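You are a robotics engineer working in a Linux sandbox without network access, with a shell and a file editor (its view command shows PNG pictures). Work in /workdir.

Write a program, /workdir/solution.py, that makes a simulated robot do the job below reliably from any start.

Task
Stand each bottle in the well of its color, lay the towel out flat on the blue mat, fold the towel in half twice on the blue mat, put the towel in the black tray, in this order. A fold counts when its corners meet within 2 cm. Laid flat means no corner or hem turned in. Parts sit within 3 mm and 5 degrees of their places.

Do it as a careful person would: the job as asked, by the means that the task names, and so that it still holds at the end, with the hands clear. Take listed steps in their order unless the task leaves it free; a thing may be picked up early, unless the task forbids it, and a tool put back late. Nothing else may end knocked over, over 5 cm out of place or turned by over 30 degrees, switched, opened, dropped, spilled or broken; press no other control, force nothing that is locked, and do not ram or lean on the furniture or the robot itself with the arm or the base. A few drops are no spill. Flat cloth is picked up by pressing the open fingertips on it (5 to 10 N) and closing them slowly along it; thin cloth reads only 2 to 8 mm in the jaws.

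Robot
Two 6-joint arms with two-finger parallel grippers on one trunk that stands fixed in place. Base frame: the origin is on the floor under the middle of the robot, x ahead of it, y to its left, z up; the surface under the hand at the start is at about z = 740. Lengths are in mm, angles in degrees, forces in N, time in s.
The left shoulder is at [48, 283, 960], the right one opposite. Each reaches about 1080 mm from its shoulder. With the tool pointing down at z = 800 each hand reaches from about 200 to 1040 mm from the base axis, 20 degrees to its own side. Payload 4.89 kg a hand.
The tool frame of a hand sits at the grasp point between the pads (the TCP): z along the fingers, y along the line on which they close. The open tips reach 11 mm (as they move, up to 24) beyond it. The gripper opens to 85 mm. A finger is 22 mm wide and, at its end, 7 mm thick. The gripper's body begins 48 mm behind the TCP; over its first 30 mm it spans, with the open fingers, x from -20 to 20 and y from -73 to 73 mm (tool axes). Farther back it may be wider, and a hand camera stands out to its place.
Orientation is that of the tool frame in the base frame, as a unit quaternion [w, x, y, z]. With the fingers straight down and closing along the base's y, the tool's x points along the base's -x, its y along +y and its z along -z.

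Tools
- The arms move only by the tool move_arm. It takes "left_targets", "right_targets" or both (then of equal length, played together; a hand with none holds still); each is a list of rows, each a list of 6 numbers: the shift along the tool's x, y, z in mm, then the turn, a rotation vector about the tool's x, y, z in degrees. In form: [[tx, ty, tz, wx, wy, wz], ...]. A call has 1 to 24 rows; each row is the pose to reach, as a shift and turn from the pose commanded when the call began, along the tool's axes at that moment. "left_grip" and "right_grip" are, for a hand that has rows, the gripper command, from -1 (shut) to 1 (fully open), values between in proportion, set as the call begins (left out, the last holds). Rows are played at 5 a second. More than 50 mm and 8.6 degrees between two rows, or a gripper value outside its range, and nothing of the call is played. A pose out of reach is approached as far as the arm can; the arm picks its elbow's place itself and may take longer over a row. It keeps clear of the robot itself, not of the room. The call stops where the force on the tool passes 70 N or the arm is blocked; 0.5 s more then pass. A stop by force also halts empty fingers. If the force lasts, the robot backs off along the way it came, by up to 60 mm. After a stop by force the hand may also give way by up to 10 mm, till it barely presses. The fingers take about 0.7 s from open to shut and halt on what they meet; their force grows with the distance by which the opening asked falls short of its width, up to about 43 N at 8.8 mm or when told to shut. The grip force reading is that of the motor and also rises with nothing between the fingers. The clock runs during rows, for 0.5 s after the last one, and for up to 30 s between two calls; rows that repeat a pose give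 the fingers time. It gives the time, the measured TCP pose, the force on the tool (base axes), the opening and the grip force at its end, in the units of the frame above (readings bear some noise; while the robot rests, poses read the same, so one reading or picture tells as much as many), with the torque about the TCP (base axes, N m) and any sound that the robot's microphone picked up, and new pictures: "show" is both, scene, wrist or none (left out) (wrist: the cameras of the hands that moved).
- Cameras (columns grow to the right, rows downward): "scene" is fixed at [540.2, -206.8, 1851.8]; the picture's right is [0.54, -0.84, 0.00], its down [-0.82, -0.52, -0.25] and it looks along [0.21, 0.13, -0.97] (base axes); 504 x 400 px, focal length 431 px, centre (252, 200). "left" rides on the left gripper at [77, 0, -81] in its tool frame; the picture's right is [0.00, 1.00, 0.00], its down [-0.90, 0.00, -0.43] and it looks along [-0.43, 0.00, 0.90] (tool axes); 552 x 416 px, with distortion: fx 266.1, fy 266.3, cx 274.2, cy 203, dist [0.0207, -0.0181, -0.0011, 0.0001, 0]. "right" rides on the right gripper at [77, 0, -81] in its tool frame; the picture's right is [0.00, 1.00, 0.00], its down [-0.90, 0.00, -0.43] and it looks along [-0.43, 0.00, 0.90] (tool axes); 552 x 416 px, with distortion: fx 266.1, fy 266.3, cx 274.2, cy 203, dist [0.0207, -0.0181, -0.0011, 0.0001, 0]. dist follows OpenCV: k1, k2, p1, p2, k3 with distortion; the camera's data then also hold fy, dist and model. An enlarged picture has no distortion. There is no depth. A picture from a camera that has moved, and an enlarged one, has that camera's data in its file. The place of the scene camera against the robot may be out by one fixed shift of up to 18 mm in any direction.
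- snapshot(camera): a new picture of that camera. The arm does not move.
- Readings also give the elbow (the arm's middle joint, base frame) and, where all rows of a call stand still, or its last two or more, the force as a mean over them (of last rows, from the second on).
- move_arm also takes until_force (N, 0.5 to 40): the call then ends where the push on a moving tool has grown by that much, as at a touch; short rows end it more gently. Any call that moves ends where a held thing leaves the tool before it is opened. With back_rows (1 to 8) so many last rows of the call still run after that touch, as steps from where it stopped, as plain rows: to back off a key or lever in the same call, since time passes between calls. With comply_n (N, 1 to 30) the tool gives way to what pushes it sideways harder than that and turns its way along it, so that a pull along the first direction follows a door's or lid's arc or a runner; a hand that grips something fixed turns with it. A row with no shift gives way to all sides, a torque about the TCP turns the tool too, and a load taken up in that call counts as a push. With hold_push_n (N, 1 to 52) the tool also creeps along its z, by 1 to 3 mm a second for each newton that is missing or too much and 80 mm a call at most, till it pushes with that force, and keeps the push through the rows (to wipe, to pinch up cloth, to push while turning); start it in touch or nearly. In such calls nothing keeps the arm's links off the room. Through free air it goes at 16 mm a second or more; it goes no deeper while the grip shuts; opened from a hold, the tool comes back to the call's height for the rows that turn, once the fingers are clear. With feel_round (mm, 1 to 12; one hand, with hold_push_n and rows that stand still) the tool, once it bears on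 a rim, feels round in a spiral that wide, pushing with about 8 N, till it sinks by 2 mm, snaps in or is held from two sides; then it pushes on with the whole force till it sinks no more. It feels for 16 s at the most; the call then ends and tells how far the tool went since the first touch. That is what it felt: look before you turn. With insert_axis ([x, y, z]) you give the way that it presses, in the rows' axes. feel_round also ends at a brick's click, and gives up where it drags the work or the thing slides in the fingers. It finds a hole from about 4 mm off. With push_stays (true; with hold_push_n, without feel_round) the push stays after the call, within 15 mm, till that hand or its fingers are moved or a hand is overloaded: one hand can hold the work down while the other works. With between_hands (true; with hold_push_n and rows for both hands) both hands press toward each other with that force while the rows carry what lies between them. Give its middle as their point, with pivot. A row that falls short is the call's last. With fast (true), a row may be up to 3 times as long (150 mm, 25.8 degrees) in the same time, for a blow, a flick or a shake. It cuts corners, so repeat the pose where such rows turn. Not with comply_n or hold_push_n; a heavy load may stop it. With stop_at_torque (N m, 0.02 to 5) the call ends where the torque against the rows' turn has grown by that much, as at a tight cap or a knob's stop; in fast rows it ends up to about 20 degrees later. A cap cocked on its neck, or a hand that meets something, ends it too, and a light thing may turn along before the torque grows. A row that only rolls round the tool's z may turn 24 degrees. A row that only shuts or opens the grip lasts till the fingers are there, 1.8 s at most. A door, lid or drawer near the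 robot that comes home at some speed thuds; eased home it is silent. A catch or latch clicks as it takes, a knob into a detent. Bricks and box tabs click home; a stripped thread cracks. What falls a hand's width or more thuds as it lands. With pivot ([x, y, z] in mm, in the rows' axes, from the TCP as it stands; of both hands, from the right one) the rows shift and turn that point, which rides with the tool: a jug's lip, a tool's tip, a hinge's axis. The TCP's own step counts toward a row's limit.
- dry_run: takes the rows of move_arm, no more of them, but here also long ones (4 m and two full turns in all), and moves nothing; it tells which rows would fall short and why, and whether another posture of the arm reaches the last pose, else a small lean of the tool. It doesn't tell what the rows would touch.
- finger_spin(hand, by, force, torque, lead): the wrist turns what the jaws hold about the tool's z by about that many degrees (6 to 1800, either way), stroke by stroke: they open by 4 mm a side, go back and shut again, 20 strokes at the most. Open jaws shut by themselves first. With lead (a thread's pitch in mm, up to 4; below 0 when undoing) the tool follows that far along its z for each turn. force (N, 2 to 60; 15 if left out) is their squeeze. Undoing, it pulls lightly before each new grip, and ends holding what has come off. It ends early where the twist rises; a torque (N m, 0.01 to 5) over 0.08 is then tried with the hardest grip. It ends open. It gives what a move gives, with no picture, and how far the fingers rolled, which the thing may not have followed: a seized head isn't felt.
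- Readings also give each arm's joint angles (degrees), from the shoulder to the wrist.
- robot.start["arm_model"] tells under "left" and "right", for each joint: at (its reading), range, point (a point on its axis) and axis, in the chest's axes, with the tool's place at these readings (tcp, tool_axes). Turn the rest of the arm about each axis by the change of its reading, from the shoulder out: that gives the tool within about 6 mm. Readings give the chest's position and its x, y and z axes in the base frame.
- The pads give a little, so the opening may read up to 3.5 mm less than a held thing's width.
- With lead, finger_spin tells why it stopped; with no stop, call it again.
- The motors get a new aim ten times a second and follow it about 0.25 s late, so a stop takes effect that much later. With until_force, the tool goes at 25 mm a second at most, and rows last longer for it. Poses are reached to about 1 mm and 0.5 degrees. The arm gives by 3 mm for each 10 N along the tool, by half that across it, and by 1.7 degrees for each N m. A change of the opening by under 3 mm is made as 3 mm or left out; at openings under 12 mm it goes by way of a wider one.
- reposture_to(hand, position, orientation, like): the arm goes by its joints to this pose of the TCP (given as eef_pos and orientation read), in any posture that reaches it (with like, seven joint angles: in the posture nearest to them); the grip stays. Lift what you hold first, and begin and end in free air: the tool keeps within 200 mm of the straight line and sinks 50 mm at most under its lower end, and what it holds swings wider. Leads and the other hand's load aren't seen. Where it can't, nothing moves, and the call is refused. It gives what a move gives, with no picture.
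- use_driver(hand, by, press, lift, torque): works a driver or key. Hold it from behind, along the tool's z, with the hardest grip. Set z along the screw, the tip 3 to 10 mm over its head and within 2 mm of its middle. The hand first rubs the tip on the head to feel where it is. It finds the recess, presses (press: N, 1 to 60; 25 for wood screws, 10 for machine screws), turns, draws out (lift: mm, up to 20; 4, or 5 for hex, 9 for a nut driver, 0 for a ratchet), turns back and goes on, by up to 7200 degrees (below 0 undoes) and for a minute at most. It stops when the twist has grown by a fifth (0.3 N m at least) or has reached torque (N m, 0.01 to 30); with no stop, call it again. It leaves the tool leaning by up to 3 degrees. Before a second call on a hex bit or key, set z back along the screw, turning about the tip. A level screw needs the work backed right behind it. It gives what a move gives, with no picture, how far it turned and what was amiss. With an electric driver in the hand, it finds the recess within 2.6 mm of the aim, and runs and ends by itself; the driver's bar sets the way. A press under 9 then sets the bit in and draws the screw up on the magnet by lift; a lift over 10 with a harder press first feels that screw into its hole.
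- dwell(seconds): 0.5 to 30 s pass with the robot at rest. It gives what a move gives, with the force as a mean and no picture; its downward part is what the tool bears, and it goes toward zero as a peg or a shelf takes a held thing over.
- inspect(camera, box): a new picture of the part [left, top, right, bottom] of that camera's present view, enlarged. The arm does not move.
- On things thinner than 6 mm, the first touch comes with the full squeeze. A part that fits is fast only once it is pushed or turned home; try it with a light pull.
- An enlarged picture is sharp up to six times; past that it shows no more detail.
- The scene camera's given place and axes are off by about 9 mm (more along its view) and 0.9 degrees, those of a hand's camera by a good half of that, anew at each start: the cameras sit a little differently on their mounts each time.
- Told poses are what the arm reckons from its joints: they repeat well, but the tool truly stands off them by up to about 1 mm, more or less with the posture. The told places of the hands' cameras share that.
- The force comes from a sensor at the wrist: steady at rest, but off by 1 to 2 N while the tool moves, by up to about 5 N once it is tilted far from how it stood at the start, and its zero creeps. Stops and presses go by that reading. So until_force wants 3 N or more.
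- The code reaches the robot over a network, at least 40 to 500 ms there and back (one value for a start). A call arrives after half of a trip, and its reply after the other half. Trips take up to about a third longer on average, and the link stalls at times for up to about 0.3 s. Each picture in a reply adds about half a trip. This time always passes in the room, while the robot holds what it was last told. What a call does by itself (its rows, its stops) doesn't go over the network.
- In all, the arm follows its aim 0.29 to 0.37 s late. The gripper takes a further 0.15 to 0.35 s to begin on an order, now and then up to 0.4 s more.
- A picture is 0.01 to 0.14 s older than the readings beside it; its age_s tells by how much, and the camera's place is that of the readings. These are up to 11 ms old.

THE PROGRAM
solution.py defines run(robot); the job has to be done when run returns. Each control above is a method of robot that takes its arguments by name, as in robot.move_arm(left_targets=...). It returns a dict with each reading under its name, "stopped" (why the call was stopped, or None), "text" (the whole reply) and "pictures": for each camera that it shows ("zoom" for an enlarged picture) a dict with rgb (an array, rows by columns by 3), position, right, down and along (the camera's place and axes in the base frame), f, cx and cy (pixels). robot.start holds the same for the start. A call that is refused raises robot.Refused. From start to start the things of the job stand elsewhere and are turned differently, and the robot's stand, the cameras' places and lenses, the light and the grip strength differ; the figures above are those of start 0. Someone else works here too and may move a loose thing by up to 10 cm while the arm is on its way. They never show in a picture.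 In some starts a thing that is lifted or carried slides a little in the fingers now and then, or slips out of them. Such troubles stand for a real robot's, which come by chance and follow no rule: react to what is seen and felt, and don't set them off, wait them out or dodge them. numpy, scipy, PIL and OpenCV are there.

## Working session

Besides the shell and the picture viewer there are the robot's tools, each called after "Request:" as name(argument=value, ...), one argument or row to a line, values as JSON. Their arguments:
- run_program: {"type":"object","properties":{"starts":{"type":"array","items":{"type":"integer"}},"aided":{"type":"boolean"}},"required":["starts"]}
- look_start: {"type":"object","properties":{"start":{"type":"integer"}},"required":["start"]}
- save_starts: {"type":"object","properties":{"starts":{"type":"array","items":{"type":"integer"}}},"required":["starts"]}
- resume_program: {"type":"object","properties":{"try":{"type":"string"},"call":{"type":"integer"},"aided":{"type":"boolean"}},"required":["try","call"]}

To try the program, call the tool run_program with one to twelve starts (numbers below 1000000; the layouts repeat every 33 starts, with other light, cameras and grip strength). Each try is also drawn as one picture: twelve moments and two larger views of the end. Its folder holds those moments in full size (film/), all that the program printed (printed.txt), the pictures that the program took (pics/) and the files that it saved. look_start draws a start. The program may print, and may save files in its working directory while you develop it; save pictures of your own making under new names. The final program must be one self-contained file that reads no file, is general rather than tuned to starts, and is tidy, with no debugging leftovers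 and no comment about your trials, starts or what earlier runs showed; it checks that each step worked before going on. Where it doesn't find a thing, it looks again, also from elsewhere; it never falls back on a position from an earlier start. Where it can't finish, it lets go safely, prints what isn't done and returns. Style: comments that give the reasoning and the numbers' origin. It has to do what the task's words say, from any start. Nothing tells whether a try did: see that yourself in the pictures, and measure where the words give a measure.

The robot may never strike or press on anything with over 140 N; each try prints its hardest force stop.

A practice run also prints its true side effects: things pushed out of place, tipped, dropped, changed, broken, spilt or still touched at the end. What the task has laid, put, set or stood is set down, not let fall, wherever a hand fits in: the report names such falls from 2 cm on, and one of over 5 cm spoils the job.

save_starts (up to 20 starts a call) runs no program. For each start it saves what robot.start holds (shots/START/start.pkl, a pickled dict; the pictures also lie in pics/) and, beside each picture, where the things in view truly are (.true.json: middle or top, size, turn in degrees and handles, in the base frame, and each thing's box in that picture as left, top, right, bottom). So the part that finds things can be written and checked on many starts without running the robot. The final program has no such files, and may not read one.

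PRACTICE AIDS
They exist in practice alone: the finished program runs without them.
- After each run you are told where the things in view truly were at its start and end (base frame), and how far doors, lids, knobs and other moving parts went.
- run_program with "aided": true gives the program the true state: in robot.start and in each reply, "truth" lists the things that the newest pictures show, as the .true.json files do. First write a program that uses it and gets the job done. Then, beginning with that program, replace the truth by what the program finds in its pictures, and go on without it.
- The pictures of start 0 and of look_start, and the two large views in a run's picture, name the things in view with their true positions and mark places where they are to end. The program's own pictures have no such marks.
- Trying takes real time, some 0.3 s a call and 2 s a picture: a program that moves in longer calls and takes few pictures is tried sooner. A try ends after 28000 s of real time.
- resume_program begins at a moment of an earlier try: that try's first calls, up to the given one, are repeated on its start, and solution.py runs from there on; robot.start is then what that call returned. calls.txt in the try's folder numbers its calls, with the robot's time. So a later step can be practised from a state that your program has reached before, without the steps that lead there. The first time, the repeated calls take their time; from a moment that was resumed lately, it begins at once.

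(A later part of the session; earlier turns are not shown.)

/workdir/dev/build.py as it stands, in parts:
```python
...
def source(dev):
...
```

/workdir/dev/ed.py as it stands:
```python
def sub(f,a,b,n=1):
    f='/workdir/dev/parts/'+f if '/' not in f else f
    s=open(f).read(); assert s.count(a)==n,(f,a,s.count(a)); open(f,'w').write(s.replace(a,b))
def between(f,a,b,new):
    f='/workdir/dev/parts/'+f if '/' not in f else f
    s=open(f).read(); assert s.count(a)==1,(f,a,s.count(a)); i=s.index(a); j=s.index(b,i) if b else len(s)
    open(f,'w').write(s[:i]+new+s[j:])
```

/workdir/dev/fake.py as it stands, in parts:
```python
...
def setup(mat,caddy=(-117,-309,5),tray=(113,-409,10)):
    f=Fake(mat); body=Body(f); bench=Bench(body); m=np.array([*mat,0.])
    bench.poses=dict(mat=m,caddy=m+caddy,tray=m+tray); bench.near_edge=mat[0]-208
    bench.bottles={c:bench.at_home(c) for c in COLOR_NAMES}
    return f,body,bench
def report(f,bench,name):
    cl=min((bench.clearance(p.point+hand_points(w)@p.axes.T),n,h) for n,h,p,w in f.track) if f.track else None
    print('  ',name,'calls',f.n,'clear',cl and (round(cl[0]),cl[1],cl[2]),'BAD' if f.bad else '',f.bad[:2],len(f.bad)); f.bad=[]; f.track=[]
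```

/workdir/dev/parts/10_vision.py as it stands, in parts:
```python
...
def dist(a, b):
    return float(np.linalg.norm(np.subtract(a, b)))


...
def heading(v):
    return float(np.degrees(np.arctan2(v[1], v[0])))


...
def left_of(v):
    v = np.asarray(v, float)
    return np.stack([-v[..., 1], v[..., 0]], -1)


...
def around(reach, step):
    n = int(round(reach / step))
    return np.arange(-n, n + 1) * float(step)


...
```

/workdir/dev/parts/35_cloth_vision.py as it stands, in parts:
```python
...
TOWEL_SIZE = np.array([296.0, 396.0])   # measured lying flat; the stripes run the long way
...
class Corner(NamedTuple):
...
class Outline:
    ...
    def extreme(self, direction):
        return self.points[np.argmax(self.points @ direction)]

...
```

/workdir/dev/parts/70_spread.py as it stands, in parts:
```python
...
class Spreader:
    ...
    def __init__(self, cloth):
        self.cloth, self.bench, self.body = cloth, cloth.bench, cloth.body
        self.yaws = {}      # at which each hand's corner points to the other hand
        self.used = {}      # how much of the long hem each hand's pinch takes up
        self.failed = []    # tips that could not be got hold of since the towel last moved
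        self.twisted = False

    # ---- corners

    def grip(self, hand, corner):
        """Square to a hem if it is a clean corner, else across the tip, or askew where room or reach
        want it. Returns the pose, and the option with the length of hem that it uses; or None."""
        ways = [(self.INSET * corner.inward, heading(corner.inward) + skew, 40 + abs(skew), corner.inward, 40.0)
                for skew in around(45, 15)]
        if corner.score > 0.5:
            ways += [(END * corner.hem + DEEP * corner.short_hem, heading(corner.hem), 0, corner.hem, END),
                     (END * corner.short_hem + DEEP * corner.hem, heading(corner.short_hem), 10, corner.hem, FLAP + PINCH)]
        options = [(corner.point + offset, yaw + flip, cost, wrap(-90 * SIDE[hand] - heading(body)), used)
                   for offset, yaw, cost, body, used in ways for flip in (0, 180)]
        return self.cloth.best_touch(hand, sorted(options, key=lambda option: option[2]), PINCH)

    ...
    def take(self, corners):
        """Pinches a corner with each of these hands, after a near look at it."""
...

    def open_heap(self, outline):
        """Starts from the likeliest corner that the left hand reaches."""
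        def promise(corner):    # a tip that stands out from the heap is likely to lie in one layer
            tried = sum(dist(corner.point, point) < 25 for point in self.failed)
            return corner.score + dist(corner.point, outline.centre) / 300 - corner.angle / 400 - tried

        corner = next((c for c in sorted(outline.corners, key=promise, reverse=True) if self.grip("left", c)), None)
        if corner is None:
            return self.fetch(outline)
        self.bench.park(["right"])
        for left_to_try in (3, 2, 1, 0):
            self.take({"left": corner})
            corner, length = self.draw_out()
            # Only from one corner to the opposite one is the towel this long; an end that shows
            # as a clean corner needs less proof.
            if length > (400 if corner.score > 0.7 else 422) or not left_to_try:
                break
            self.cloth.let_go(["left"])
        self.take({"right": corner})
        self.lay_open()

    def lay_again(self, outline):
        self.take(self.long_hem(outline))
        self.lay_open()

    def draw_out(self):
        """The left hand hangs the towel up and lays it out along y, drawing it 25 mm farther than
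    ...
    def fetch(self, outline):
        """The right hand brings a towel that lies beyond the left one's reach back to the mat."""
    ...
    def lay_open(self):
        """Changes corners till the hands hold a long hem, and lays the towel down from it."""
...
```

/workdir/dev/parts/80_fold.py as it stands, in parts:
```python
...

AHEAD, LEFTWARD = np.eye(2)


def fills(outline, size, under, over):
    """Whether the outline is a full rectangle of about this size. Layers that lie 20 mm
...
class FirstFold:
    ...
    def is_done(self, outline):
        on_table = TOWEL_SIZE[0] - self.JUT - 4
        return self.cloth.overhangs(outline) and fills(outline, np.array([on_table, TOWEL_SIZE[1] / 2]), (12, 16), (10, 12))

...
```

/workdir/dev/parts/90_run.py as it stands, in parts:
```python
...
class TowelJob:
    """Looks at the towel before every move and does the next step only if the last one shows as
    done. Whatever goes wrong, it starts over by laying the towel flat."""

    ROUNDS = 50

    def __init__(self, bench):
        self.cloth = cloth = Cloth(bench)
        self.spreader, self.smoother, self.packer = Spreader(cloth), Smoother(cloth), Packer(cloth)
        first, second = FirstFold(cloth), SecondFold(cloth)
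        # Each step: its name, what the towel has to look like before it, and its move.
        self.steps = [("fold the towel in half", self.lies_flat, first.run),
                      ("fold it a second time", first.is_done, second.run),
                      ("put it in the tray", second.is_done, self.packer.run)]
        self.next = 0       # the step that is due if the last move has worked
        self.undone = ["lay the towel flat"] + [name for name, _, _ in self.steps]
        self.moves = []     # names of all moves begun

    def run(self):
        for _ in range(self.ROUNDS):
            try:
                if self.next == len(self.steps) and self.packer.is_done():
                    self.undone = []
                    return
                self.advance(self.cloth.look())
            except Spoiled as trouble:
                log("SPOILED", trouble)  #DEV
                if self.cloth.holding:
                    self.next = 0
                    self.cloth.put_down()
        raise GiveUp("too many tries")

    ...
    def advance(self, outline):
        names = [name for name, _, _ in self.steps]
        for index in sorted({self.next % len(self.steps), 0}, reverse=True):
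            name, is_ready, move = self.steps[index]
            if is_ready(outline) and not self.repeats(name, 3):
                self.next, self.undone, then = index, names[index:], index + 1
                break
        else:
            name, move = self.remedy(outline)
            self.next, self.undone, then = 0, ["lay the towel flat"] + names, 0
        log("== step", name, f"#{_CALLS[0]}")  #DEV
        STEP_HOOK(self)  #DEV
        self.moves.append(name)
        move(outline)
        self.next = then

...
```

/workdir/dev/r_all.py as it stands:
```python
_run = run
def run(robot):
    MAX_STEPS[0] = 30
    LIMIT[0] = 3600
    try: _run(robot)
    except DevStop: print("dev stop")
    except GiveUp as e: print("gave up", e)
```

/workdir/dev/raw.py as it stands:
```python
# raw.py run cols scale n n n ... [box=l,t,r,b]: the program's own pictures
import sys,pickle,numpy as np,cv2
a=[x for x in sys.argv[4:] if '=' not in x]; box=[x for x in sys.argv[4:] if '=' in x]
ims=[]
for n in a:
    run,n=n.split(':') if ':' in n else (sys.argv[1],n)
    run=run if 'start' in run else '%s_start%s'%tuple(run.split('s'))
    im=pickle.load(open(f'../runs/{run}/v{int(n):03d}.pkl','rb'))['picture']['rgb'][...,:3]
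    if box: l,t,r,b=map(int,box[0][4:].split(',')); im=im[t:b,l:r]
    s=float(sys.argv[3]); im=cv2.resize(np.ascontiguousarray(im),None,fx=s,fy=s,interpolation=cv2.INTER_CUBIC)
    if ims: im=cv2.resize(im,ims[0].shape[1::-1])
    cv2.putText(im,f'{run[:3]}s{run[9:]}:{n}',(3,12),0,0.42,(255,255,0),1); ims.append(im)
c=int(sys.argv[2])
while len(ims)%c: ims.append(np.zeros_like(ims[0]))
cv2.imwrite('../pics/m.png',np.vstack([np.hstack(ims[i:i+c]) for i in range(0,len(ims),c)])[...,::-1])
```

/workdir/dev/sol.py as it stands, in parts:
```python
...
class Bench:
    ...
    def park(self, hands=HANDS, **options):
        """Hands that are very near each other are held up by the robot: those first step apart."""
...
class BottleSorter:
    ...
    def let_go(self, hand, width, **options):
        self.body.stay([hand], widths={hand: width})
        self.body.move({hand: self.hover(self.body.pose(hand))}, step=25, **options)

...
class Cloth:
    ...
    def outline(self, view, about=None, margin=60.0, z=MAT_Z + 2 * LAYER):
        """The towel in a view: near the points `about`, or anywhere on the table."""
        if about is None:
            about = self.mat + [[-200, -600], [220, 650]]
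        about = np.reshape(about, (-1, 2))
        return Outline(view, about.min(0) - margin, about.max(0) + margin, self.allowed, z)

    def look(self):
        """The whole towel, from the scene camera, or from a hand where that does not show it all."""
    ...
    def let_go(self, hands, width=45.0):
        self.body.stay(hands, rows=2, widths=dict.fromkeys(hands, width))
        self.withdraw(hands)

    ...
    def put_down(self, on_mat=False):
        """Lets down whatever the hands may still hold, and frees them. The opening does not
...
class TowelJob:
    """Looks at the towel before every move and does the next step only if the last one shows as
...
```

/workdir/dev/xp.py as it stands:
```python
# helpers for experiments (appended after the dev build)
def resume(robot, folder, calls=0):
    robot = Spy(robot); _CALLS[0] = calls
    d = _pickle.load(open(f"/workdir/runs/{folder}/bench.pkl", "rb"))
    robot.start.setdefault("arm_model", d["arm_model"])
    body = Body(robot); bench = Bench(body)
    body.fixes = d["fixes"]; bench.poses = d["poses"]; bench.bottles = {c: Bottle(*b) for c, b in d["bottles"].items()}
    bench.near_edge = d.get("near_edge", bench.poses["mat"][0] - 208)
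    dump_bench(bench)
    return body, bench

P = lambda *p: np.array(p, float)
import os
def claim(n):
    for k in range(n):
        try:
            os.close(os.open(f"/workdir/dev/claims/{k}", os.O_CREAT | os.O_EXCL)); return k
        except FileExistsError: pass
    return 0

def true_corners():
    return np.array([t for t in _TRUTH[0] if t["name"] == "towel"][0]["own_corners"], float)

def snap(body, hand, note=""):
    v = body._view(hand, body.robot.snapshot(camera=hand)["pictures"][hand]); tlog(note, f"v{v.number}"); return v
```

```bash
cd /workdir/runs/092_start37; sed -n 488,600p log.txt | cut -c1-200
```

```text
== step open #278
  [#279 751.8s/1815] L[758.7 389.2 832.4] e[ 0.8  0.4 -0.7] F[0.4 0.5 0.7] w47.5 {'left_grip': 0.13} 
  view 98 left
near look left [757.6 421.7] 0.13580246913580243 -> (array([755.2, 433.6]), 68, 0.14)
  [#280 754.1s/1818] L[757.6 400.9 765.2] e[-0.6  0.1  0.1] F[0.3 0.1 0.8] w47.9  
  [#281 755.8s/1823] L[757.8 401.1 762.8] e[ 0.2  0.2 -2.4] F[-0.2  0.5  6.9] w48.5 T[-22.9   9.   -4.1] lev0.09 {'hold_push_n': 8.0} 
  [#282 757.2s/1828] L[757.7 400.7 764.5] e[-0.1 -0.4  1.7] F[-1.3  0.4  9.3] w35.6 T[-32.4  14.2  -2.1] lev0.18 {'hold_push_n': 8.0, 'left_grip': -0.15} 
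  [#283 758.9s/1834] L[757.7 400.6 765.3] e[ 0.  -0.1  0.8] F[-1.4  0.4  9.4] w24.1 T[-25.6  15.6   0.8] lev-0.06 {'hold_push_n': 8.0, 'left_grip': -0.44} 
  [#284 760.5s/1839] L[757.8 400.3 765.7] e[ 0.1 -0.3  0.4] F[-0.8  0.4  6.7] w11.9 T[-19.5  15.2  -1. ] lev0.34 {'hold_push_n': 8.0, 'left_grip': -0.72} 
  [#285 766.4s/1859] L[758.2 400.6 765.1] e[ 0.4  0.3 -0.6] F[ 0.3 -1.9  8.6] w3.6 T[-11.5  16.   -1.1] lev0.11 {'hold_push_n': 8.0, 'left_grip': -1.0} 
  [#286 772.0s/1883] L[ 761.4  -62.7 1205.8] e[ 0.8  7.1 -6.9] F[-1.7  0.6  1.2] w2.3  
  [#287 773.7s/1888] L[ 761.2  -73.2 1205.7] e[ 0.6 -3.4 -7. ] F[-1.6  1.   1. ] w2.3  
  [#288 779.3s/1910] L[768.  396.  789.6] e[-1.3 -8.1  2.6] F[0.5 0.1 0. ] w2.3  
  [#289 780.4s/1913] L[768.2 404.3 787.3] e[-1.1  0.2  0.3] F[ 0.3 -0.3  0.3] w2.3  
  view 99 scene
  view 100 scene
T #291 look no truth v100 area 0.469 open 0.94 [801.4 192.9 -12.8] [192.6 412.7] [ 57.7 160.3] [192.1 389.3] [(848, 10, 0.4), (752, 409, 0.0), (680, 39, 0.1)]
drawn 402 0.44
  [#292 783.4s/1922] L[768.1 404.  787.2] e[-0.1 -0.3 -0.1] F[0.5 0.1 0.4] w44.9 {'left_grip': 0.06} 
  [#293 785.3s/1923] L[768.  404.  857.2] e[-0.   0.1  0. ] F[0.8 0.5 0. ] w44.9  
  [#294 790.7s/1928] L[825.3  33.1 835.3] e[1.  0.  0.2] F[0.4 0.3 0.7] w47.5 {'left_grip': 0.13} 
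  view 101 left
near look left [847.9  10. ] 0.4385395209294852 -> (array([847.8,   7.2]), 127, 0.47)
  [#295 793.0s/1933] L[824.1  29.3 767.3] e[ 0.3 -0.5  0.2] F[0.2 0.8 1. ] w47.5  
  [#296 794.6s/1937] L[824.2  29.6 765.1] e[ 0.1  0.3 -2.2] F[-0.7  1.2  7.1] w47.9 T[28.8  7.2  0.9] lev-0.21 {'hold_push_n': 8.0} 
  [#297 796.5s/1943] L[823.2  28.2 766.7] e[-1.  -1.4  1.6] F[-2.9 -1.7  8.8] w34.6 T[36.8 -0.2 -1.1] lev-0.43 {'hold_push_n': 8.0, 'left_grip': -0.15} 
  [#298 798.6s/1950] L[822.9  27.9 768.4] e[-0.3 -0.3  1.7] F[ 0.3 -0.2  2.1] w22.8 T[20.5  1.4 -0.1] lev-0.49 {'hold_push_n': 8.0, 'left_grip': -0.44} ['stopped in row 1 (left hand): the held thing l
  [#299 799.9s/1955] L[822.6  27.4 768.6] e[-0.3 -0.5  0.2] F[-0.4 -0.6  3.1] w11.9 T[18.3  2.  -0.1] lev-0.64 {'hold_push_n': 8.0, 'left_grip': -0.72} 
  [#300 802.0s/1961] L[823.2  27.5 768.1] e[ 0.6  0.1 -0.5] F[-1.6  0.5  7.8] w0.0 T[18.3  2.   2.9] lev-0.60 {'hold_push_n': 8.0, 'left_grip': -1.0} 
SPOILED the fingers closed on nothing
  [#301 804.7s/1966] L[823.1  27.7 768.1] e[-0.1  0.2  0. ] F[0.5 0.5 0.5] w45.2 {'left_grip': 0.06} 
  [#302 806.6s/1970] L[823.1  28.6 834.3] e[-0.2  0.1 -3.8] F[0.4 0.4 0. ] w45.2  
  [#303 811.7s/1974] L[ 469.7  519.1 1001.4] e[-0.3 -0.9  1.4] F[0.7 0.2 0.1] w45.2  
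  view 102 scene
  view 103 scene
T #305 look no truth v103 area 0.482 open 1.00 [800.9 201.2 -11.6] [194.4 429.2] [ 55.8 164.1] [193.6 403.4] [(850, 13, 0.4), (776, 427, 0.6), (680, 38, 0.1)]
== step open #305
  [#306 816.1s/1981] L[787.9 387.4 833. ] e[ 0.1 -1.  -0.1] F[0.3 0.3 1. ] w48.5 {'left_grip': 0.13} 
  view 104 left
near look left [775.7 426.7] 0.5742877308321593 -> (array([777.9, 441.2]), 49, 0.39)
  [#307 819.0s/1984] L[776.8 408.4 765.1] e[-0.7  0.1  0. ] F[0.4 0.3 0.6] w48.5  
  [#308 820.7s/1985] L[777.4 408.5 760.7] e[ 0.6  0.1 -4.4] F[-2.3  0.  10.9] w49.2 T[-18.9   4.3  -4. ] lev0.16 {'hold_push_n': 8.0} 
  [#309 822.9s/1988] L[777.7 408.5 762.5] e[0.3 0.  1.8] F[-2.4  0.  10.8] w36.3 T[-19.9   6.3  -2. ] lev0.16 {'hold_push_n': 8.0, 'left_grip': -0.15} 
  [#310 824.6s/1991] L[777.5 408.4 763.4] e[-0.2 -0.1  0.9] F[-1.3  0.3  9.2] w24.1 T[-14.8  11.2  -3. ] lev0.16 {'hold_push_n': 8.0, 'left_grip': -0.44} 
  [#311 826.7s/1996] L[777.1 408.3 763.9] e[-0.4 -0.1  0.5] F[-1.1  0.2  7.4] w11.6 T[-10.9   4.2  -3. ] lev0.00 {'hold_push_n': 8.0, 'left_grip': -0.72} 
  [#312 832.5s/2010] L[777.3 408.3 763.8] e[ 0.2  0.  -0.1] F[-1.   0.3  7.5] w2.6 T[-13.9   9.2  -5. ] lev0.00 {'hold_push_n': 8.0, 'left_grip': -1.0} 
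  [#313 838.1s/2025] L[ 759.4  -58.7 1209.7] e[-1.2 11.1 -3. ] F[-1.   0.5  0.8] w2.6  
  [#314 839.8s/2028] L[ 758.8  -69.1 1209.4] e[-1.8  0.7 -3.3] F[-1.4  0.6  1.3] w2.6  
  [#315 845.5s/2042] L[768.3 396.5 789.7] e[-1.  -7.6  2.7] F[ 0.6 -0.2  0.2] w2.6  
  [#316 846.5s/2046] L[768.6 404.7 787. ] e[-0.7  0.6  0. ] F[ 0.6 -0.3  0.2] w2.6  
  view 105 scene
  view 106 scene
T #318 look no truth v106 area 0.463 open 0.86 [782.4 193.2  -3.7] [192.6 434.8] [ 35.2 200.6] [188.8 426.8] [(846, 0, 0.4), (808, 336, 0.0), (787, 383, 0.1), (773, 412, 0.0), (675, 29, 0.1)]
drawn 412 0.44
  [#319 849.4s/2054] L[768.6 404.5 787.1] e[ 0.  -0.2  0.1] F[ 0.7 -0.1  0.6] w45.2 {'left_grip': 0.06} 
  [#320 851.2s/2056] L[768.6 404.4 857.5] e[-0.1 -0.2  0.4] F[ 0.7  0.4 -0.1] w45.2  
  [#321 856.7s/2061] L[822.2  22.9 834. ] e[ 0.5 -0.  -1.1] F[0.6 0.3 0.5] w47.9 {'left_grip': 0.13} 
  view 107 left
near look left [845.7   0.3] 0.44097587045242737 -> (array([846. ,  -0.5]), 129, 0.42)
  [#322 858.9s/2064] L[821.2  21.2 767.5] e[0.1 0.  0.4] F[0.1 0.4 0.3] w47.9  
  [#323 860.5s/2068] L[821.3  21.2 764.9] e[ 0.1  0.  -2.6] F[-2.   1.6  8.2] w48.8 T[23.5 -2.   2.9] lev-0.54 {'hold_push_n': 8.0} 
  [#324 862.2s/2071] L[821.   19.5 766.7] e[-0.3 -1.7  1.8] F[-2.9 -1.2  9.6] w36.0 T[36.6 -6.9 -3.1] lev-0.86 {'hold_push_n': 8.0, 'left_grip': -0.15} 
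  [#325 863.9s/2075] L[820.3  19.2 768.3] e[-0.7 -0.3  1.6] F[ 0.4 -0.2  2.1] w23.1 T[16.6  5.4 -2.3] lev-0.59 {'hold_push_n': 8.0, 'left_grip': -0.44} ['stopped in row 1 (left hand): the held thing l
  [#326 865.3s/2079] L[820.4  18.7 768.3] e[ 0.1 -0.5  0. ] F[-2.4 -0.4  5.8] w12.5 T[19.8  1.3 -0.3] lev-0.70 {'hold_push_n': 8.0, 'left_grip': -0.72} 
  [#327 867.0s/2082] L[820.4  18.1 768. ] e[ 0.  -0.6 -0.3] F[-2.2 -1.9  8.2] w0.0 T[15.6 -0.4  0.8] lev-0.76 {'hold_push_n': 8.0, 'left_grip': -1.0} 
SPOILED the fingers closed on nothing
  [#328 869.9s/2087] L[820.2  18.2 768. ] e[-0.2  0.1  0. ] F[0.  0.5 0.4] w45.2 {'left_grip': 0.06} 
  [#329 871.7s/2089] L[820.   20.5 834.3] e[-0.   0.7 -3.7] F[ 0.4  0.4 -0.2] w45.2  
  [#330 876.8s/2093] L[ 468.7  518.5 1000.4] e[-1.3 -1.5  0.4] F[0.4 0.  0.5] w45.2  
  view 108 scene
  view 109 scene
T #332 look no truth v109 area 0.489 open 1.00 [780.8 196.9  -2.4] [195.3 437.5] [ 61.5 197. ] [193.  433.7] [(848, 3, 0.4), (774, 414, 0.1), (744, 393, 0.0), (676, 29, 0.1)]
== step open #332
  [#333 881.7s/2098] L[767.6 381.9 832.7] e[ 0.5  0.  -0.4] F[0.1 0.1 0.5] w47.9 {'left_grip': 0.13} 
  view 110 left
near look left [773.6 414.2] 0.13991769547325097 -> (array([772.8, 425.9]), 69, 0.14)
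  [#334 883.9s/2101] L[768.8 393.4 765.7] e[-0.1  0.3  0.6] F[0.4 0.5 0.6] w47.9  
  [#335 885.6s/2105] L[769.3 393.2 760.5] e[ 0.5 -0.2 -5.2] F[-1.9 -0.1 11.4] w48.8 T[-20.1   8.5  -4. ] lev0.09 {'hold_push_n': 8.0} 
  [#336 887.3s/2109] L[769.3 393.3 762.4] e[0.  0.1 1.9] F[-2.5  0.6  9.9] w35.3 T[-7.4 14.  -3. ] lev0.09 {'hold_push_n': 8.0, 'left_grip': -0.15} 
  [#337 888.9s/2113] L[769.6 393.3 763.5] e[0.3 0.  1.1] F[-1.3  0.3  7.5] w23.1 T[-3.   8.4 -2. ] lev0.09 {'hold_push_n': 8.0, 'left_grip': -0.44} 
  [#338 890.6s/2116] L[769.4 393.3 763.8] e[-0.2  0.   0.3] F[-1.   0.6  7.6] w12.9 T[-14.6  12.8  -5. ] lev0.00 {'hold_push_n': 8.0, 'left_grip': -0.72} 
  [#339 896.4s/2127] L[769.3 393.3 763.7] e[-0.1  0.  -0.1] F[-1.4  0.3  8. ] w3.6 T[-8.1  8.  -3. ] lev0.00 {'hold_push_n': 8.0, 'left_grip': -1.0} 
  [#340 902.1s/2140] L[ 761.1  -60.5 1209.2] e[ 0.5  9.3 -3.5] F[-1.7  0.5  0.8] w3.6  
  [#341 903.7s/2144] L[ 760.9  -70.  1208.8] e[ 0.3 -0.2 -3.9] F[-1.  1.  1.] w3.6  
  [#342 909.4s/2159] L[772.5 395.3 789.4] e[ 3.2 -8.8  2.4] F[0.3 0.1 0.5] w3.6  
  [#343 910.4s/2161] L[773.  403.7 787. ] e[ 3.7 -0.4  0. ] F[ 0.6 -0.3  0.2] w3.6  
  view 111 scene
  view 112 scene
T #345 look no truth v112 area 0.493 open 0.85 [796.3 185.9 -20.7] [204.6 410.9] [ 20.9 200.5] [202.6 373.5] [(821, 1, 0.5), (893, 153, 0.1), (812, 348, 0.1), (777, 412, 0.0), (658, 41, 0.1)]
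drawn 406 0.49
  [#346 913.3s/2169] L[773.  403.5 787.1] e[ 0.  -0.2  0.1] F[0.5 0.  0.5] w45.2 {'left_grip': 0.06} 
  [#347 915.2s/2170] L[772.5 403.6 856.9] e[-0.   0.4 -0.2] F[0.7 0.9 0.1] w45.2  
  [#348 920.9s/2176] L[801.   26.8 836.6] e[-0.1 -0.1  1.5] F[0.4 0.5 0.7] w47.9 {'left_grip': 0.13} 
  view 113 left
near look left [821.2   0.7] 0.48646866016244006 -> (array([822.3,   1.1]), 129, 0.43)
  [#349 923.1s/2178] L[800.5  26.3 767.2] e[0.2 0.5 0.1] F[0.6 0.7 1.1] w47.9  
  [#350 924.7s/2181] L[800.8  26.5 765.1] e[ 0.3  0.2 -2.1] F[-1.3  2.   8.3] w48.8 T[31.8 -1.2  4. ] lev-0.15 {'hold_push_n': 8.0} 
  [#351 926.4s/2184] L[799.8  24.6 766.7] e[-1.  -1.9  1.6] F[-2.6 -1.2  9.4] w36.3 T[38.8 -3.2  0.1] lev-0.41 {'hold_push_n': 8.0, 'left_grip': -0.15} 
  [#352 927.9s/2187] L[799.9  24.3 768.5] e[ 0.1 -0.3  1.8] F[0.4 0.8 2. ] w24.4 T[12.5 -3.6 -1. ] lev-0.36 {'hold_push_n': 8.0, 'left_grip': -0.44} ['stopped in row 1 (left hand): the held thing left
  [#353 929.4s/2189] L[799.5  23.8 768.7] e[-0.4 -0.5  0.2] F[-0.8  0.   3.5] w12.9 T[ 24.9 -10.   -1. ] lev-0.46 {'hold_push_n': 8.0, 'left_grip': -0.72} 
  [#354 931.3s/2196] L[800.   23.5 768.3] e[ 0.5 -0.3 -0.4] F[-3.   0.4  8.5] w0.0 T[23.  -6.4  1. ] lev-0.63 {'hold_push_n': 8.0, 'left_grip': -1.0} 
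SPOILED the fingers closed on nothing
  [#355 934.0s/2204] L[799.8  23.7 769. ] e[-0.2  0.2  0.7] F[0.3 0.5 0.4] w45.5 {'left_grip': 0.06} 
  [#356 935.8s/2209] L[800.3  24.6 835.1] e[ 0.1  0.4 -3.9] F[0.4 0.4 0. ] w45.5  
  [#357 940.7s/2214] L[468.9 519.4 999.2] e[-1.1 -0.6 -0.8] F[ 0.5 -0.1  0.3] w45.5  
  view 114 scene
  view 115 scene
T #359 look no truth v115 area 0.514 open 1.00 [798.9 193.9 -18. ] [204.8 429.4] [ 54.2 195.8] [203.4 403.4] [(822, 2, 0.5), (894, 152, 0.2), (779, 426, 0.0), (659, 41, 0.1)]
== step open #359
  [#360 945.8s/2221] L[776.1 393.2 833.2] e[ 0.3 -0.   0.1] F[0.3 0.3 0.9] w48.5 {'left_grip': 0.13} 
  view 116 left
near look left [779.5 426. ] 0.046350537966380966 -> (array([777.4, 435.5]), 48, 0.06)
  [#361 948.0s/2225] L[775.5 402.4 765.4] e[-0.  -0.2  0.3] F[0.3 0.6 0.8] w48.5  
```

```bash
cd /workdir/dev; python3 raw.py 092_start37 4 0.7 100 101 103 104 106 107 112 113
```

```text
(no output)
```

View /workdir/pics/m.png

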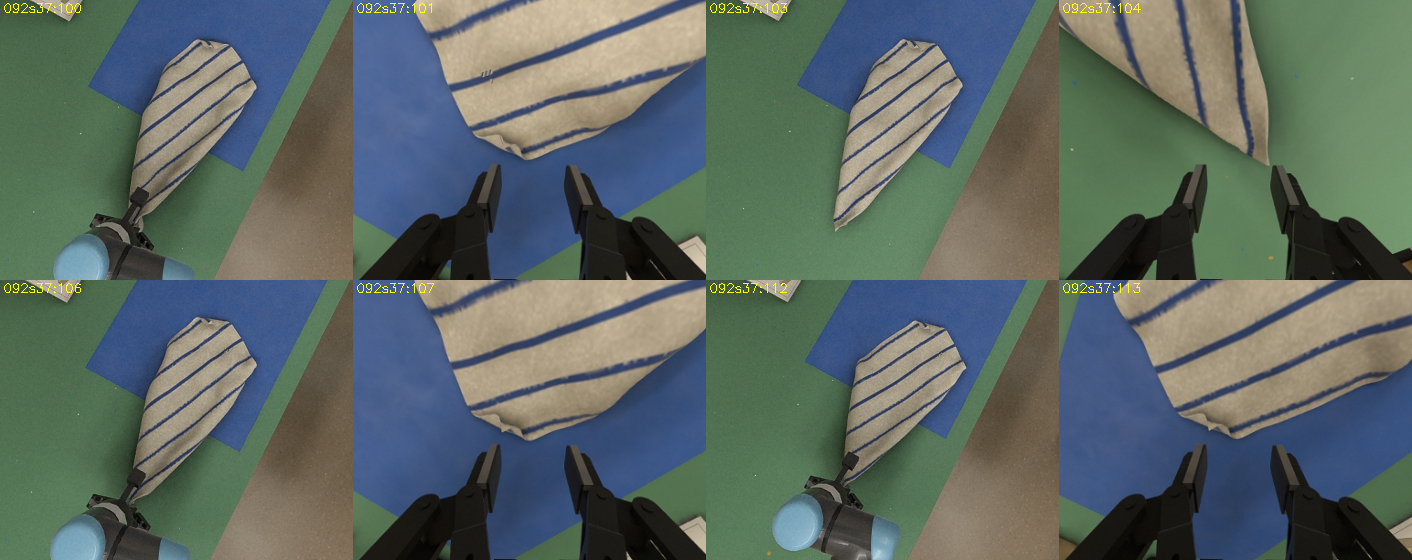

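```bash
cd /workdir/runs/092_start37; sed -n 845,960p log.txt | grep -v "^  \[" | cut -c1-220
```

```text
span 440.8193119064819 stopped in row 15 (left hand): the force on the tool changed by as much as was asked; the commanded pose now lies on the row's line, as far along as the tool got
expected 342.0
  view 156 scene
  view 157 scene
T #551 look no truth v157 area 0.485 open 0.81 [743.4  64.6   0.2] [194.2 519.8] [ 17.9 201.8] [191.8 503.2] [(691, -195, 0.0), (840, -7, 1.0), (842, 153, 1.0), (735, 315, 0.0), (647, 296, 0.0), (645, 262, 0.0)]
choices [(np.float64(1.06), 'right', array([839.9,  -6.9])), (np.float64(1.43), 'left', array([842.4, 153. ]))]
  view 158 left
near look left [842.4 153. ] 1.0 -> (array([839.6, 153.6]), 90, 1.0)
span 342.8784137935212 stopped in row 7 (right hand): the force on the tool changed by as much as was asked; the commanded pose now lies on the row's line, as far along as the tool got
expected 342.0
  view 159 scene
  view 160 scene
T #566 look no truth v160 area 0.704 open 0.97 [695.  -15.9   0. ] [217.  406.8] [210.  379.8] [217.  402.4] [(795, -210, 1.0), (793, 186, 1.0), (587, 182, 0.5), (587, -180, 0.0), (592, -218, 0.0)]
  view 161 scene
  view 162 scene
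T #571 look no truth v162 area 0.704 open 1.00 [695.  -11.2   0. ] [217.  396.6] [210.3 382.9] [217.  395.5] [(796, -209, 1.0), (794, 186, 1.0), (587, 174, 1.0), (586, -206, 1.0)]
== step draw #571
wipe [array([144.6,   5.9]), array([146.7,   9.9])]
  view 163 right
  view 164 left
  view 165 scene
  view 166 scene
T #579 look no truth v166 area 0.987 open 1.00 [786.7  -1.2   1.4] [301.1 396.6] [290.6 391.2] [298.2 396. ] [(943, -190, 1.0), (935, 198, 0.7), (639, 189, 1.0), (643, -193, 0.9)]
== step turn back #579
  view 167 left
  view 168 left
near look left [932.3 200.7] 0.0 -> (array([935.7, 196.4]), 89, 1.0)
  view 169 scene
  view 170 scene
T #591 look no truth v170 area 0.989 open 1.00 [787.2  -0.7   1.1] [301.8 398.5] [293.2 391.2] [298.2 395.7] [(943, -190, 1.0), (936, 199, 1.0), (639, 189, 1.0), (643, -192, 0.9)]
== step lay #591
  view 171 left
near look left [935.5 198.8] 1.0 -> (array([934.4, 196.1]), 92, 1.0)
  view 172 right
near look right [ 942.9 -190.4] 1.0 -> (array([ 942.5, -189.9]), 86, 1.0)
span 357.12389729082696 stopped in row 6 (right hand): the force on the tool changed by as much as was asked; the commanded pose now lies on the row's line, as far along as the tool got
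expected 368.0
```

```bash
cd /workdir/dev; cp -r parts old/parts092; cat > /tmp/e1.py <<'EOF'
import sys; sys.path.insert(0,'/workdir/dev')
from ed import *
sub('70_spread.py','''        self.twisted = False

    # ---- corners
''','''        self.setbacks = 0   # attempts in a row that did not get hold of both ends
        self.twisted = False

    # ---- corners
''')
sub('70_spread.py','''        ways = [(self.INSET * corner.inward, heading(corner.inward) + skew, 40 + abs(skew), corner.inward, 40.0)
                for skew in around(45, 15)]
''','''        # Across a blunt tip the fingers may close on the bias: after a setback they try the other way.
        askew = 45 if corner.angle > 100 and self.setbacks % 2 else 0
        ways = [(self.INSET * corner.inward, heading(corner.inward) + skew, 40 + abs(abs(skew) - askew), corner.inward, 40.0)
                for skew in around(45, 15)]
''')
between('70_spread.py','    def open_heap(self, outline):','    def lay_again','''    def first_tip(self, outline):
        """The likeliest corner that the left hand reaches, or None. The same start tends to end
        the same way, so every third attempt takes a flank instead, which lets the towel fall anew."""
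        def promise(corner):    # a tip that stands out from the heap is likely to lie in one layer
            tried = sum(dist(corner.point, point) < 25 for point in self.failed)
            return corner.score + dist(corner.point, outline.centre) / 300 - corner.angle / 400 - tried

        tips = sorted(outline.corners, key=promise, reverse=True)
        if self.setbacks % 3 == 2:
            tips = [Corner(outline.extreme(way), -way, left_of(way), 180.0, 0.0) for way in (-AHEAD, AHEAD)] + tips
        return next((tip for tip in tips if self.grip("left", tip)), None)

    def take_ends(self, corner):
        """Goes from this tip to the farthest one, and on, till the hands hold opposite corners."""
        self.bench.park(["right"])
        for left_to_try in (3, 2, 1, 0):
            self.take({"left": corner})
            corner, length = self.draw_out()
            # Only from one corner to the opposite one is the towel this long; an end that shows
            # as a clean corner needs less proof.
            if length > (400 if corner.score > 0.7 else 422) or not left_to_try:
                break
            self.cloth.let_go(["left"])
        self.take({"right": corner})

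    def open_heap(self, outline):
        corner = self.first_tip(outline)
        if corner is None:
            return self.fetch(outline)
        try:
            self.take_ends(corner)
        except Spoiled:
            self.setbacks += 1
            raise
        self.setbacks = 0
        self.lay_open()

''')
sub('80_fold.py','''AHEAD, LEFTWARD = np.eye(2)


''','''''')
sub('80_fold.py','(12, 16), (10, 12))','(12, 16), (13, 12))')
sub('90_run.py','''        self.moves = []     # names of all moves begun
''','''        self.moves = []     # names of all moves begun
        self.broken_off = False     # the last move failed with the fingers on the towel
''')
sub('90_run.py','''                if self.cloth.holding:
                    self.next = 0
                    self.cloth.put_down()
''','''                self.broken_off |= bool(self.cloth.holding)
                self.cloth.put_down()
''')
sub('90_run.py','''        names = [name for name, _, _ in self.steps]
        for index in sorted''','''        if self.broken_off and not self.cloth.unmoved:    # its layers may have shifted unseen
            self.next = 0
        self.broken_off = False
        names = [name for name, _, _ in self.steps]
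        for index in sorted''')
EOF
python3 /tmp/e1.py; grep -n "UP\b.*=" parts/00_head.py parts/10_vision.py parts/20_motion.py | head -4; grep -n "AHEAD\|LEFTWARD" parts/[0-6]*.py | head; cat parts/00_head.py; sed -n 1,40p parts/10_vision.py; head -8 parts/80_fold.py
```

```text
parts/10_vision.py:3:UP = np.array([0.0, 0.0, 1.0])
"""Stands seven bottles in the wells of their colors, lays a towel flat on the mat, folds it in
half twice and puts it in the tray.

All places come from the cameras, whose mounts are first measured against the mat and the caddy.
Contacts are made by feel. Before each move the last one is checked in a new picture: a bottle
that is not where it should be is looked for and picked up again, and a towel that is not as it
should be is laid flat anew. Lengths are in mm and angles in degrees, in the robot's base frame.
"""

import itertools
from typing import NamedTuple

import cv2
import numpy as np
from scipy.optimize import least_squares
from scipy.spatial.transform import Rotation
# ---------------------------------------------------------------- geometry

UP = np.array([0.0, 0.0, 1.0])
TABLE_Z = 740.0     # given with the task; every contact is still made by feel
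MAT_Z = 742.0       # the mat is 2 mm thick
CADDY_Z = 776.0     # the caddy is a block 36 mm high


def unit(v):
    v = np.asarray(v, float)
    return v / np.maximum(np.linalg.norm(v, axis=-1, keepdims=True), 1e-9)


def dist(a, b):
    return float(np.linalg.norm(np.subtract(a, b)))


def polar(degrees):
    a = np.radians(degrees)
    return np.stack([np.cos(a), np.sin(a)], -1)


def heading(v):
    return float(np.degrees(np.arctan2(v[1], v[0])))


def wrap(degrees, period=360.0):
    return (degrees + period / 2) % period - period / 2


def left_of(v):
    v = np.asarray(v, float)
    return np.stack([-v[..., 1], v[..., 0]], -1)


def cross(a, b):
    return (left_of(a) * b).sum(-1)


def at_height(xy, z):
# ---------------------------------------------------------------- step 3: the two folds

def fills(outline, size, under, over):
    """Whether the outline is a full rectangle of about this size. Layers that lie 20 mm
    apart make it 10 mm larger, or as much smaller where the fold has not been laid flat."""
    excess = outline.extents() - size
    log("fills", excess.min(0), np.median(excess, 0), excess.max(0), outline.box()[1] - size, round(outline.area / np.prod(size), 3))  #DEV
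    return bool((excess > -np.array(under)).all() and (excess < over).all() and outline.area > 0.88 * np.prod(size))
```

```bash
cd /workdir/dev; cat t_fake.py | head -80; cat build.py; cat mk.sh
```

```text
from fake import *
import fake, vv, sys
vv.log=lambda *a:None; vv.keep_view=lambda v,p,b:setattr(v,'number',0); vv.snap=lambda *a:None
H=TOWEL_SIZE/2
for mat in ((815,-15),(815,85),(815,-115),(865,-115)):
    print(mat); m=np.array(mat,float)
    f,body,bench=setup(mat); bench.near_edge=mat[0]-232; job=TowelJob(bench); c,sp,he=job.cloth,job.spreader,job.smoother
    def attempt(name,fn):
        try: fn()
        except Spoiled as e: print('   SPOILED',name,e); c.put_down()
        report(f,bench,name)
    f.shape=[(np.r_[m+(-22,12),0],-H,H)]
    o=c.look(); 
    tc=he.turned_corners; he.turned_corners=lambda o:list(zip(o.box_corners(),polar(np.array([45,135,-135,-45]))))
    attempt('turn back',lambda:he.turn_back(o)); he.turned_corners=tc
    o=c.look(); attempt('f1',lambda:FirstFold(c).run(o))
    o=c.look(); cs=o.four_corners(); f.spans=[376]
    def lay(): sp.take({'right':cs[0]._replace(score=1.,hem=np.array([0,1.])),'left':cs[3]._replace(score=1.,hem=np.array([0,-1.]))}); sp.lay_over_edge(368)
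    attempt('lay',lay)
    f.shape=[(np.r_[m+(-150,12),0],-H,H)]; f.spans=[1000]
    o=c.look(); attempt('draw',lambda:he.draw_onto_mat(o))
    f.shape=[(np.r_[m[0]-232-18+148,0,0],-H*[1,.5],H*[1,.5])]
    o=c.look(); attempt('f2',lambda:SecondFold(c).run(o))
import glob,sys,re
def source(dev):
    s=''
    for f in sorted(glob.glob('/workdir/dev/parts/*.py')):
        t=open(f).read()
        if '_dev' in f and not dev: continue
        s+=t.rstrip('\n')+'\n\n\n'
    if not dev: s=''.join(l for l in s.splitlines(True) if '#DEV' not in l)
    s=re.sub(r'\n{4,}','\n\n\n',s)
    return s.rstrip('\n')+'\n'
if __name__=='__main__':
    mode=sys.argv[1]
    s=source(mode!='final')
    if len(sys.argv)>2: s+='\n\n'+open(sys.argv[2]).read()
    compile(s,'solution.py','exec')
    open('/workdir/solution.py','w').write(s); open('/workdir/dev/sol.py','w').write(source(True))
#!/bin/bash
cd /workdir/dev; cat xp.py $1 > /tmp/runner.py; python3 build.py dev /tmp/runner.py
```

```bash
cd /workdir/dev; python3 - <<'EOF'
from ed import *
sub('10_vision.py','UP = np.array([0.0, 0.0, 1.0])\n','UP = np.array([0.0, 0.0, 1.0])\nAHEAD, LEFTWARD = np.eye(2)\n')
EOF
./mk.sh r_all.py; cat > t_heap.py <<'EOF'
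from fake import *
import fake, vv, sys
vv.log=lambda *a:None; vv.keep_view=lambda v,p,b:setattr(v,'number',0); vv.snap=lambda *a:None
H=TOWEL_SIZE/2
mat=(815,-15); m=np.array(mat,float)
f,body,bench=setup(mat); bench.near_edge=mat[0]-232; job=TowelJob(bench); c,sp,he=job.cloth,job.spreader,job.smoother
for sb in range(4):
    sp.setbacks=sb
    f.shape=[(np.r_[m+(-22,150),20],-H*[.5,1],H*[.5,1])]
    o=c.look(); t=sp.first_tip(o); g=sp.grip('left',t)
    print(sb,t,g[1][:3], g[0].tip)
    try: sp.open_heap(o)
    except Spoiled as e: print('  SPOILED',e,sp.setbacks); c.put_down()
    report(f,bench,'heap')
EOF
python3 t_heap.py; python3 t_fake.py | tail -30; python3 names.py
```

```text
0 Corner(point=array([930.7, -26.2]), inward=array([-0.9,  0.4]), hem=array([-0.9, -0.3]), angle=np.float64(87.92495662802645), score=0.12345679012345677) (array([900.8, -12.1]), np.float64(334.70031353685516), np.float64(40.0)) [901.4 -12.4 742.4]
  SPOILED no free corner shows 0
   heap calls 24 clear (35, 22, 'right')  [] 0
1 Corner(point=array([930.7, -26.2]), inward=array([-0.9,  0.4]), hem=array([-0.9, -0.3]), angle=np.float64(87.92495662802645), score=0.12345679012345677) (array([900.8, -12.1]), np.float64(334.70031353685516), np.float64(40.0)) [901.4 -12.4 742.4]
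  SPOILED no free corner shows 0
   heap calls 48 clear (57, 46, 'right')  [] 0
2 Corner(point=array([656.9, 293.5]), inward=array([1., 0.]), hem=array([ 0., -1.]), angle=180.0, score=0.0) (array([689.9, 293.5]), np.float64(0.0), np.float64(40.0)) [689.9 293.5 738.1]
  SPOILED no free corner shows 0
   heap calls 72 clear (35, 70, 'right')  [] 0
3 Corner(point=array([930.7, -26.2]), inward=array([-0.9,  0.4]), hem=array([-0.9, -0.3]), angle=np.float64(87.92495662802645), score=0.12345679012345677) (array([900.8, -12.1]), np.float64(334.70031353685516), np.float64(40.0)) [901.4 -12.4 742.4]
  SPOILED no free corner shows 0
   heap calls 96 clear (57, 94, 'right')  [] 0
(815, -15)
   turn back calls 34 clear (30, 7, 'right')  [] 0
   f1 calls 49 clear (80, 36, 'right')  [] 0
   lay calls 61 clear (39, 52, 'right')  [] 0
   draw calls 67 clear (31, 66, 'right')  [] 0
   f2 calls 76 clear (52, 74, 'right')  [] 0
(815, 85)
   turn back calls 34 clear (30, 7, 'right')  [] 0
   f1 calls 49 clear (72, 36, 'right')  [] 0
   lay calls 61 clear (39, 52, 'right')  [] 0
   draw calls 67 clear (30, 66, 'right')  [] 0
   f2 calls 76 clear (28, 74, 'right')  [] 0
(815, -115)
   turn back calls 34 clear (30, 7, 'right')  [] 0
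   f1 calls 49 clear (89, 36, 'right')  [] 0
   lay calls 61 clear (39, 52, 'right')  [] 0
   draw calls 67 clear (31, 66, 'right')  [] 0
   f2 calls 76 clear (100, 68, 'right')  [] 0
(865, -115)
   turn back calls 34 clear (30, 7, 'right')  [] 0
   f1 calls 49 clear (93, 36, 'right')  [] 0
   lay calls 61 clear (39, 52, 'right')  [] 0
   draw calls 67 clear (30, 66, 'right')  [] 0
   f2 calls 76 clear (96, 68, 'right') BAD [('reach', 75, 'left', array([913.,  88., 783.]), array([ -8., 818., 107.,  81.])), ('reach', 75, 'left', array([915.,  88., 783.]), array([ -8., 819., 107.,  81.]))] 17
undefined set()
attrs {'mean'}
unused ['P', 'true_corners', 'claim', '__getattr__', '__bool__', 'resume']
```

```bash
cd /workdir/runs; for d in 090_start* 092_start*; do echo -n "$d $(grep -c '== step' $d/log.txt) $(grep -c SPOILED $d/log.txt) $(grep -o '^  \[#[0-9]* [0-9.]*s/[0-9]*' $d/log.txt | tail -1); "; echo; done; cd /workdir/dev; python3 build.py final; wc /workdir/solution.py; grep -n -i -E "DEV|log\(|snap\(|peek\(|shot\(|noted\(|Spy|truth|pickle|open\(|start [0-9]|trial|earlier run|s[0-9][0-9]\b" /workdir/solution.py; python3 -m pyflakes /workdir/solution.py 2>&1 | head
```

```text
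090_start20 5 0   [#226 679.1s/1498; 
090_start21 18 7   [#481 1395.4s/3431; 
090_start22 7 0   [#280 712.4s/1794; 
090_start23 5 0   [#172 463.7s/1106; 
090_start24 6 0   [#210 553.0s/1121; 
090_start25 5 0   [#192 542.0s/1112; 
090_start26 6 1   [#302 748.8s/1854; 
090_start27 5 0   [#207 609.7s/1288; 
090_start28 8 7   [#396 1191.6s/3449; 
090_start29 10 3   [#344 878.1s/2281; 
090_start30 5 0   [#260 693.6s/1229; 
090_start31 6 1   [#219 603.3s/1256; 
092_start21 5 0   [#199 590.6s/1542; 
092_start28 16 0   [#440 1313.0s/3285; 
092_start32 9 1   [#272 707.7s/2024; 
092_start34 7 2   [#254 676.5s/2086; 
092_start35 7 2   [#305 873.5s/2638; 
092_start36 5 0   [#190 518.1s/1444; 
092_start37 15 11   [#603 1552.8s/3652; 
092_start38 14 1   [#413 1066.5s/2988; 
092_start39 11 1   [#375 954.1s/2802; 
092_start42 5 0   [#172 461.2s/1277; 
092_start43 5 0   [#194 595.6s/1529; 
092_start63 5 0   [#175 455.5s/1341; 
  2397  15320 126261 /workdir/solution.py
547:            picture = self.robot.snapshot(camera=camera)["pictures"][camera]
1862:        self.lay_open()
1866:        self.lay_open()
1894:    def lay_open(self):
1957:    def is_open(self, outline):
1968:        return (self.is_open(outline) and min(corner.score for corner in corners) > 0.7
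python3.13: No module named pyflakes
```

```bash
cd /workdir/dev; python3 - <<'EOF'
from ed import *
sub('90_run.py','    ROUNDS = 50\n','    ROUNDS = 36     # six times what the job takes when nothing goes wrong\n')
EOF
python3 build.py final; cp /workdir/solution.py old/final093.py; cd /tmp; python3 -c "
import importlib.util
s=importlib.util.spec_from_file_location('s','/workdir/solution.py'); m=importlib.util.module_from_spec(s); s.loader.exec_module(m); print(m.run)"; rm -rf /workdir/__pycache__; cd /workdir/dev; cat names.py; diff <(python3 -c "import build;print(build.source(True))" | grep -n "#DEV" | grep -v -E "^\S+\s+(log|snap|peek|shot|noted)\(") /dev/null
```

```text
<function run at 0x7fe16a00a5c0>
import ast,builtins,sys,re
src=open(sys.argv[1] if len(sys.argv)>1 else '../solution.py').read(); t=ast.parse(src)
defined=set(dir(builtins)); attrs=set()
for n in ast.walk(t):
    if isinstance(n,(ast.FunctionDef,ast.ClassDef)): defined.add(n.name); attrs.add(n.name)
    elif isinstance(n,ast.Name) and isinstance(n.ctx,ast.Store): defined.add(n.id); attrs.add(n.id)
    elif isinstance(n,ast.arg): defined.add(n.arg)
    elif isinstance(n,ast.alias): defined.add(n.asname or n.name)
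    elif isinstance(n,ast.ExceptHandler) and n.name: defined.add(n.name)
    elif isinstance(n,ast.Attribute) and isinstance(n.ctx,ast.Store): attrs.add(n.attr)
print('undefined',{n.id for n in ast.walk(t) if isinstance(n,ast.Name) and n.id not in defined})
own=('self','cloth','bench','body','outline','view','arm','corner','smoother','spreader','packer')
print('attrs',{n.attr for n in ast.walk(t) if isinstance(n,ast.Attribute) and n.attr not in attrs and (getattr(n.value,'id',None) in own or getattr(n.value,'attr',None) in own)})
names=[n.name for n in ast.walk(t) if isinstance(n,(ast.FunctionDef,ast.ClassDef))]+[n.id for n in ast.walk(t) if isinstance(n,ast.Name) and isinstance(n.ctx,ast.Store) and n.id.isupper()]
print('unused',[n for n in set(names) if len(re.findall(r'\b'+n+r'\b',src))<2])
1,6d0
< 640:            log_state(self, {h: r[-1].point for h, r in rows.items()}, options)  #DEV
< 667:        keep_view(view, picture, self)  #DEV
< 2308:        if more: log("lean", hand, pitch + more)  #DEV
< 2519:        STEP_HOOK(self)  #DEV
< 2546:    robot = Spy(robot)  #DEV
< 2552:        dump_bench(bench)  #DEV
```

```bash
cd /workdir/dev; python3 names.py
```

```text
undefined set()
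attrs {'mean'}
unused ['__bool__']
```

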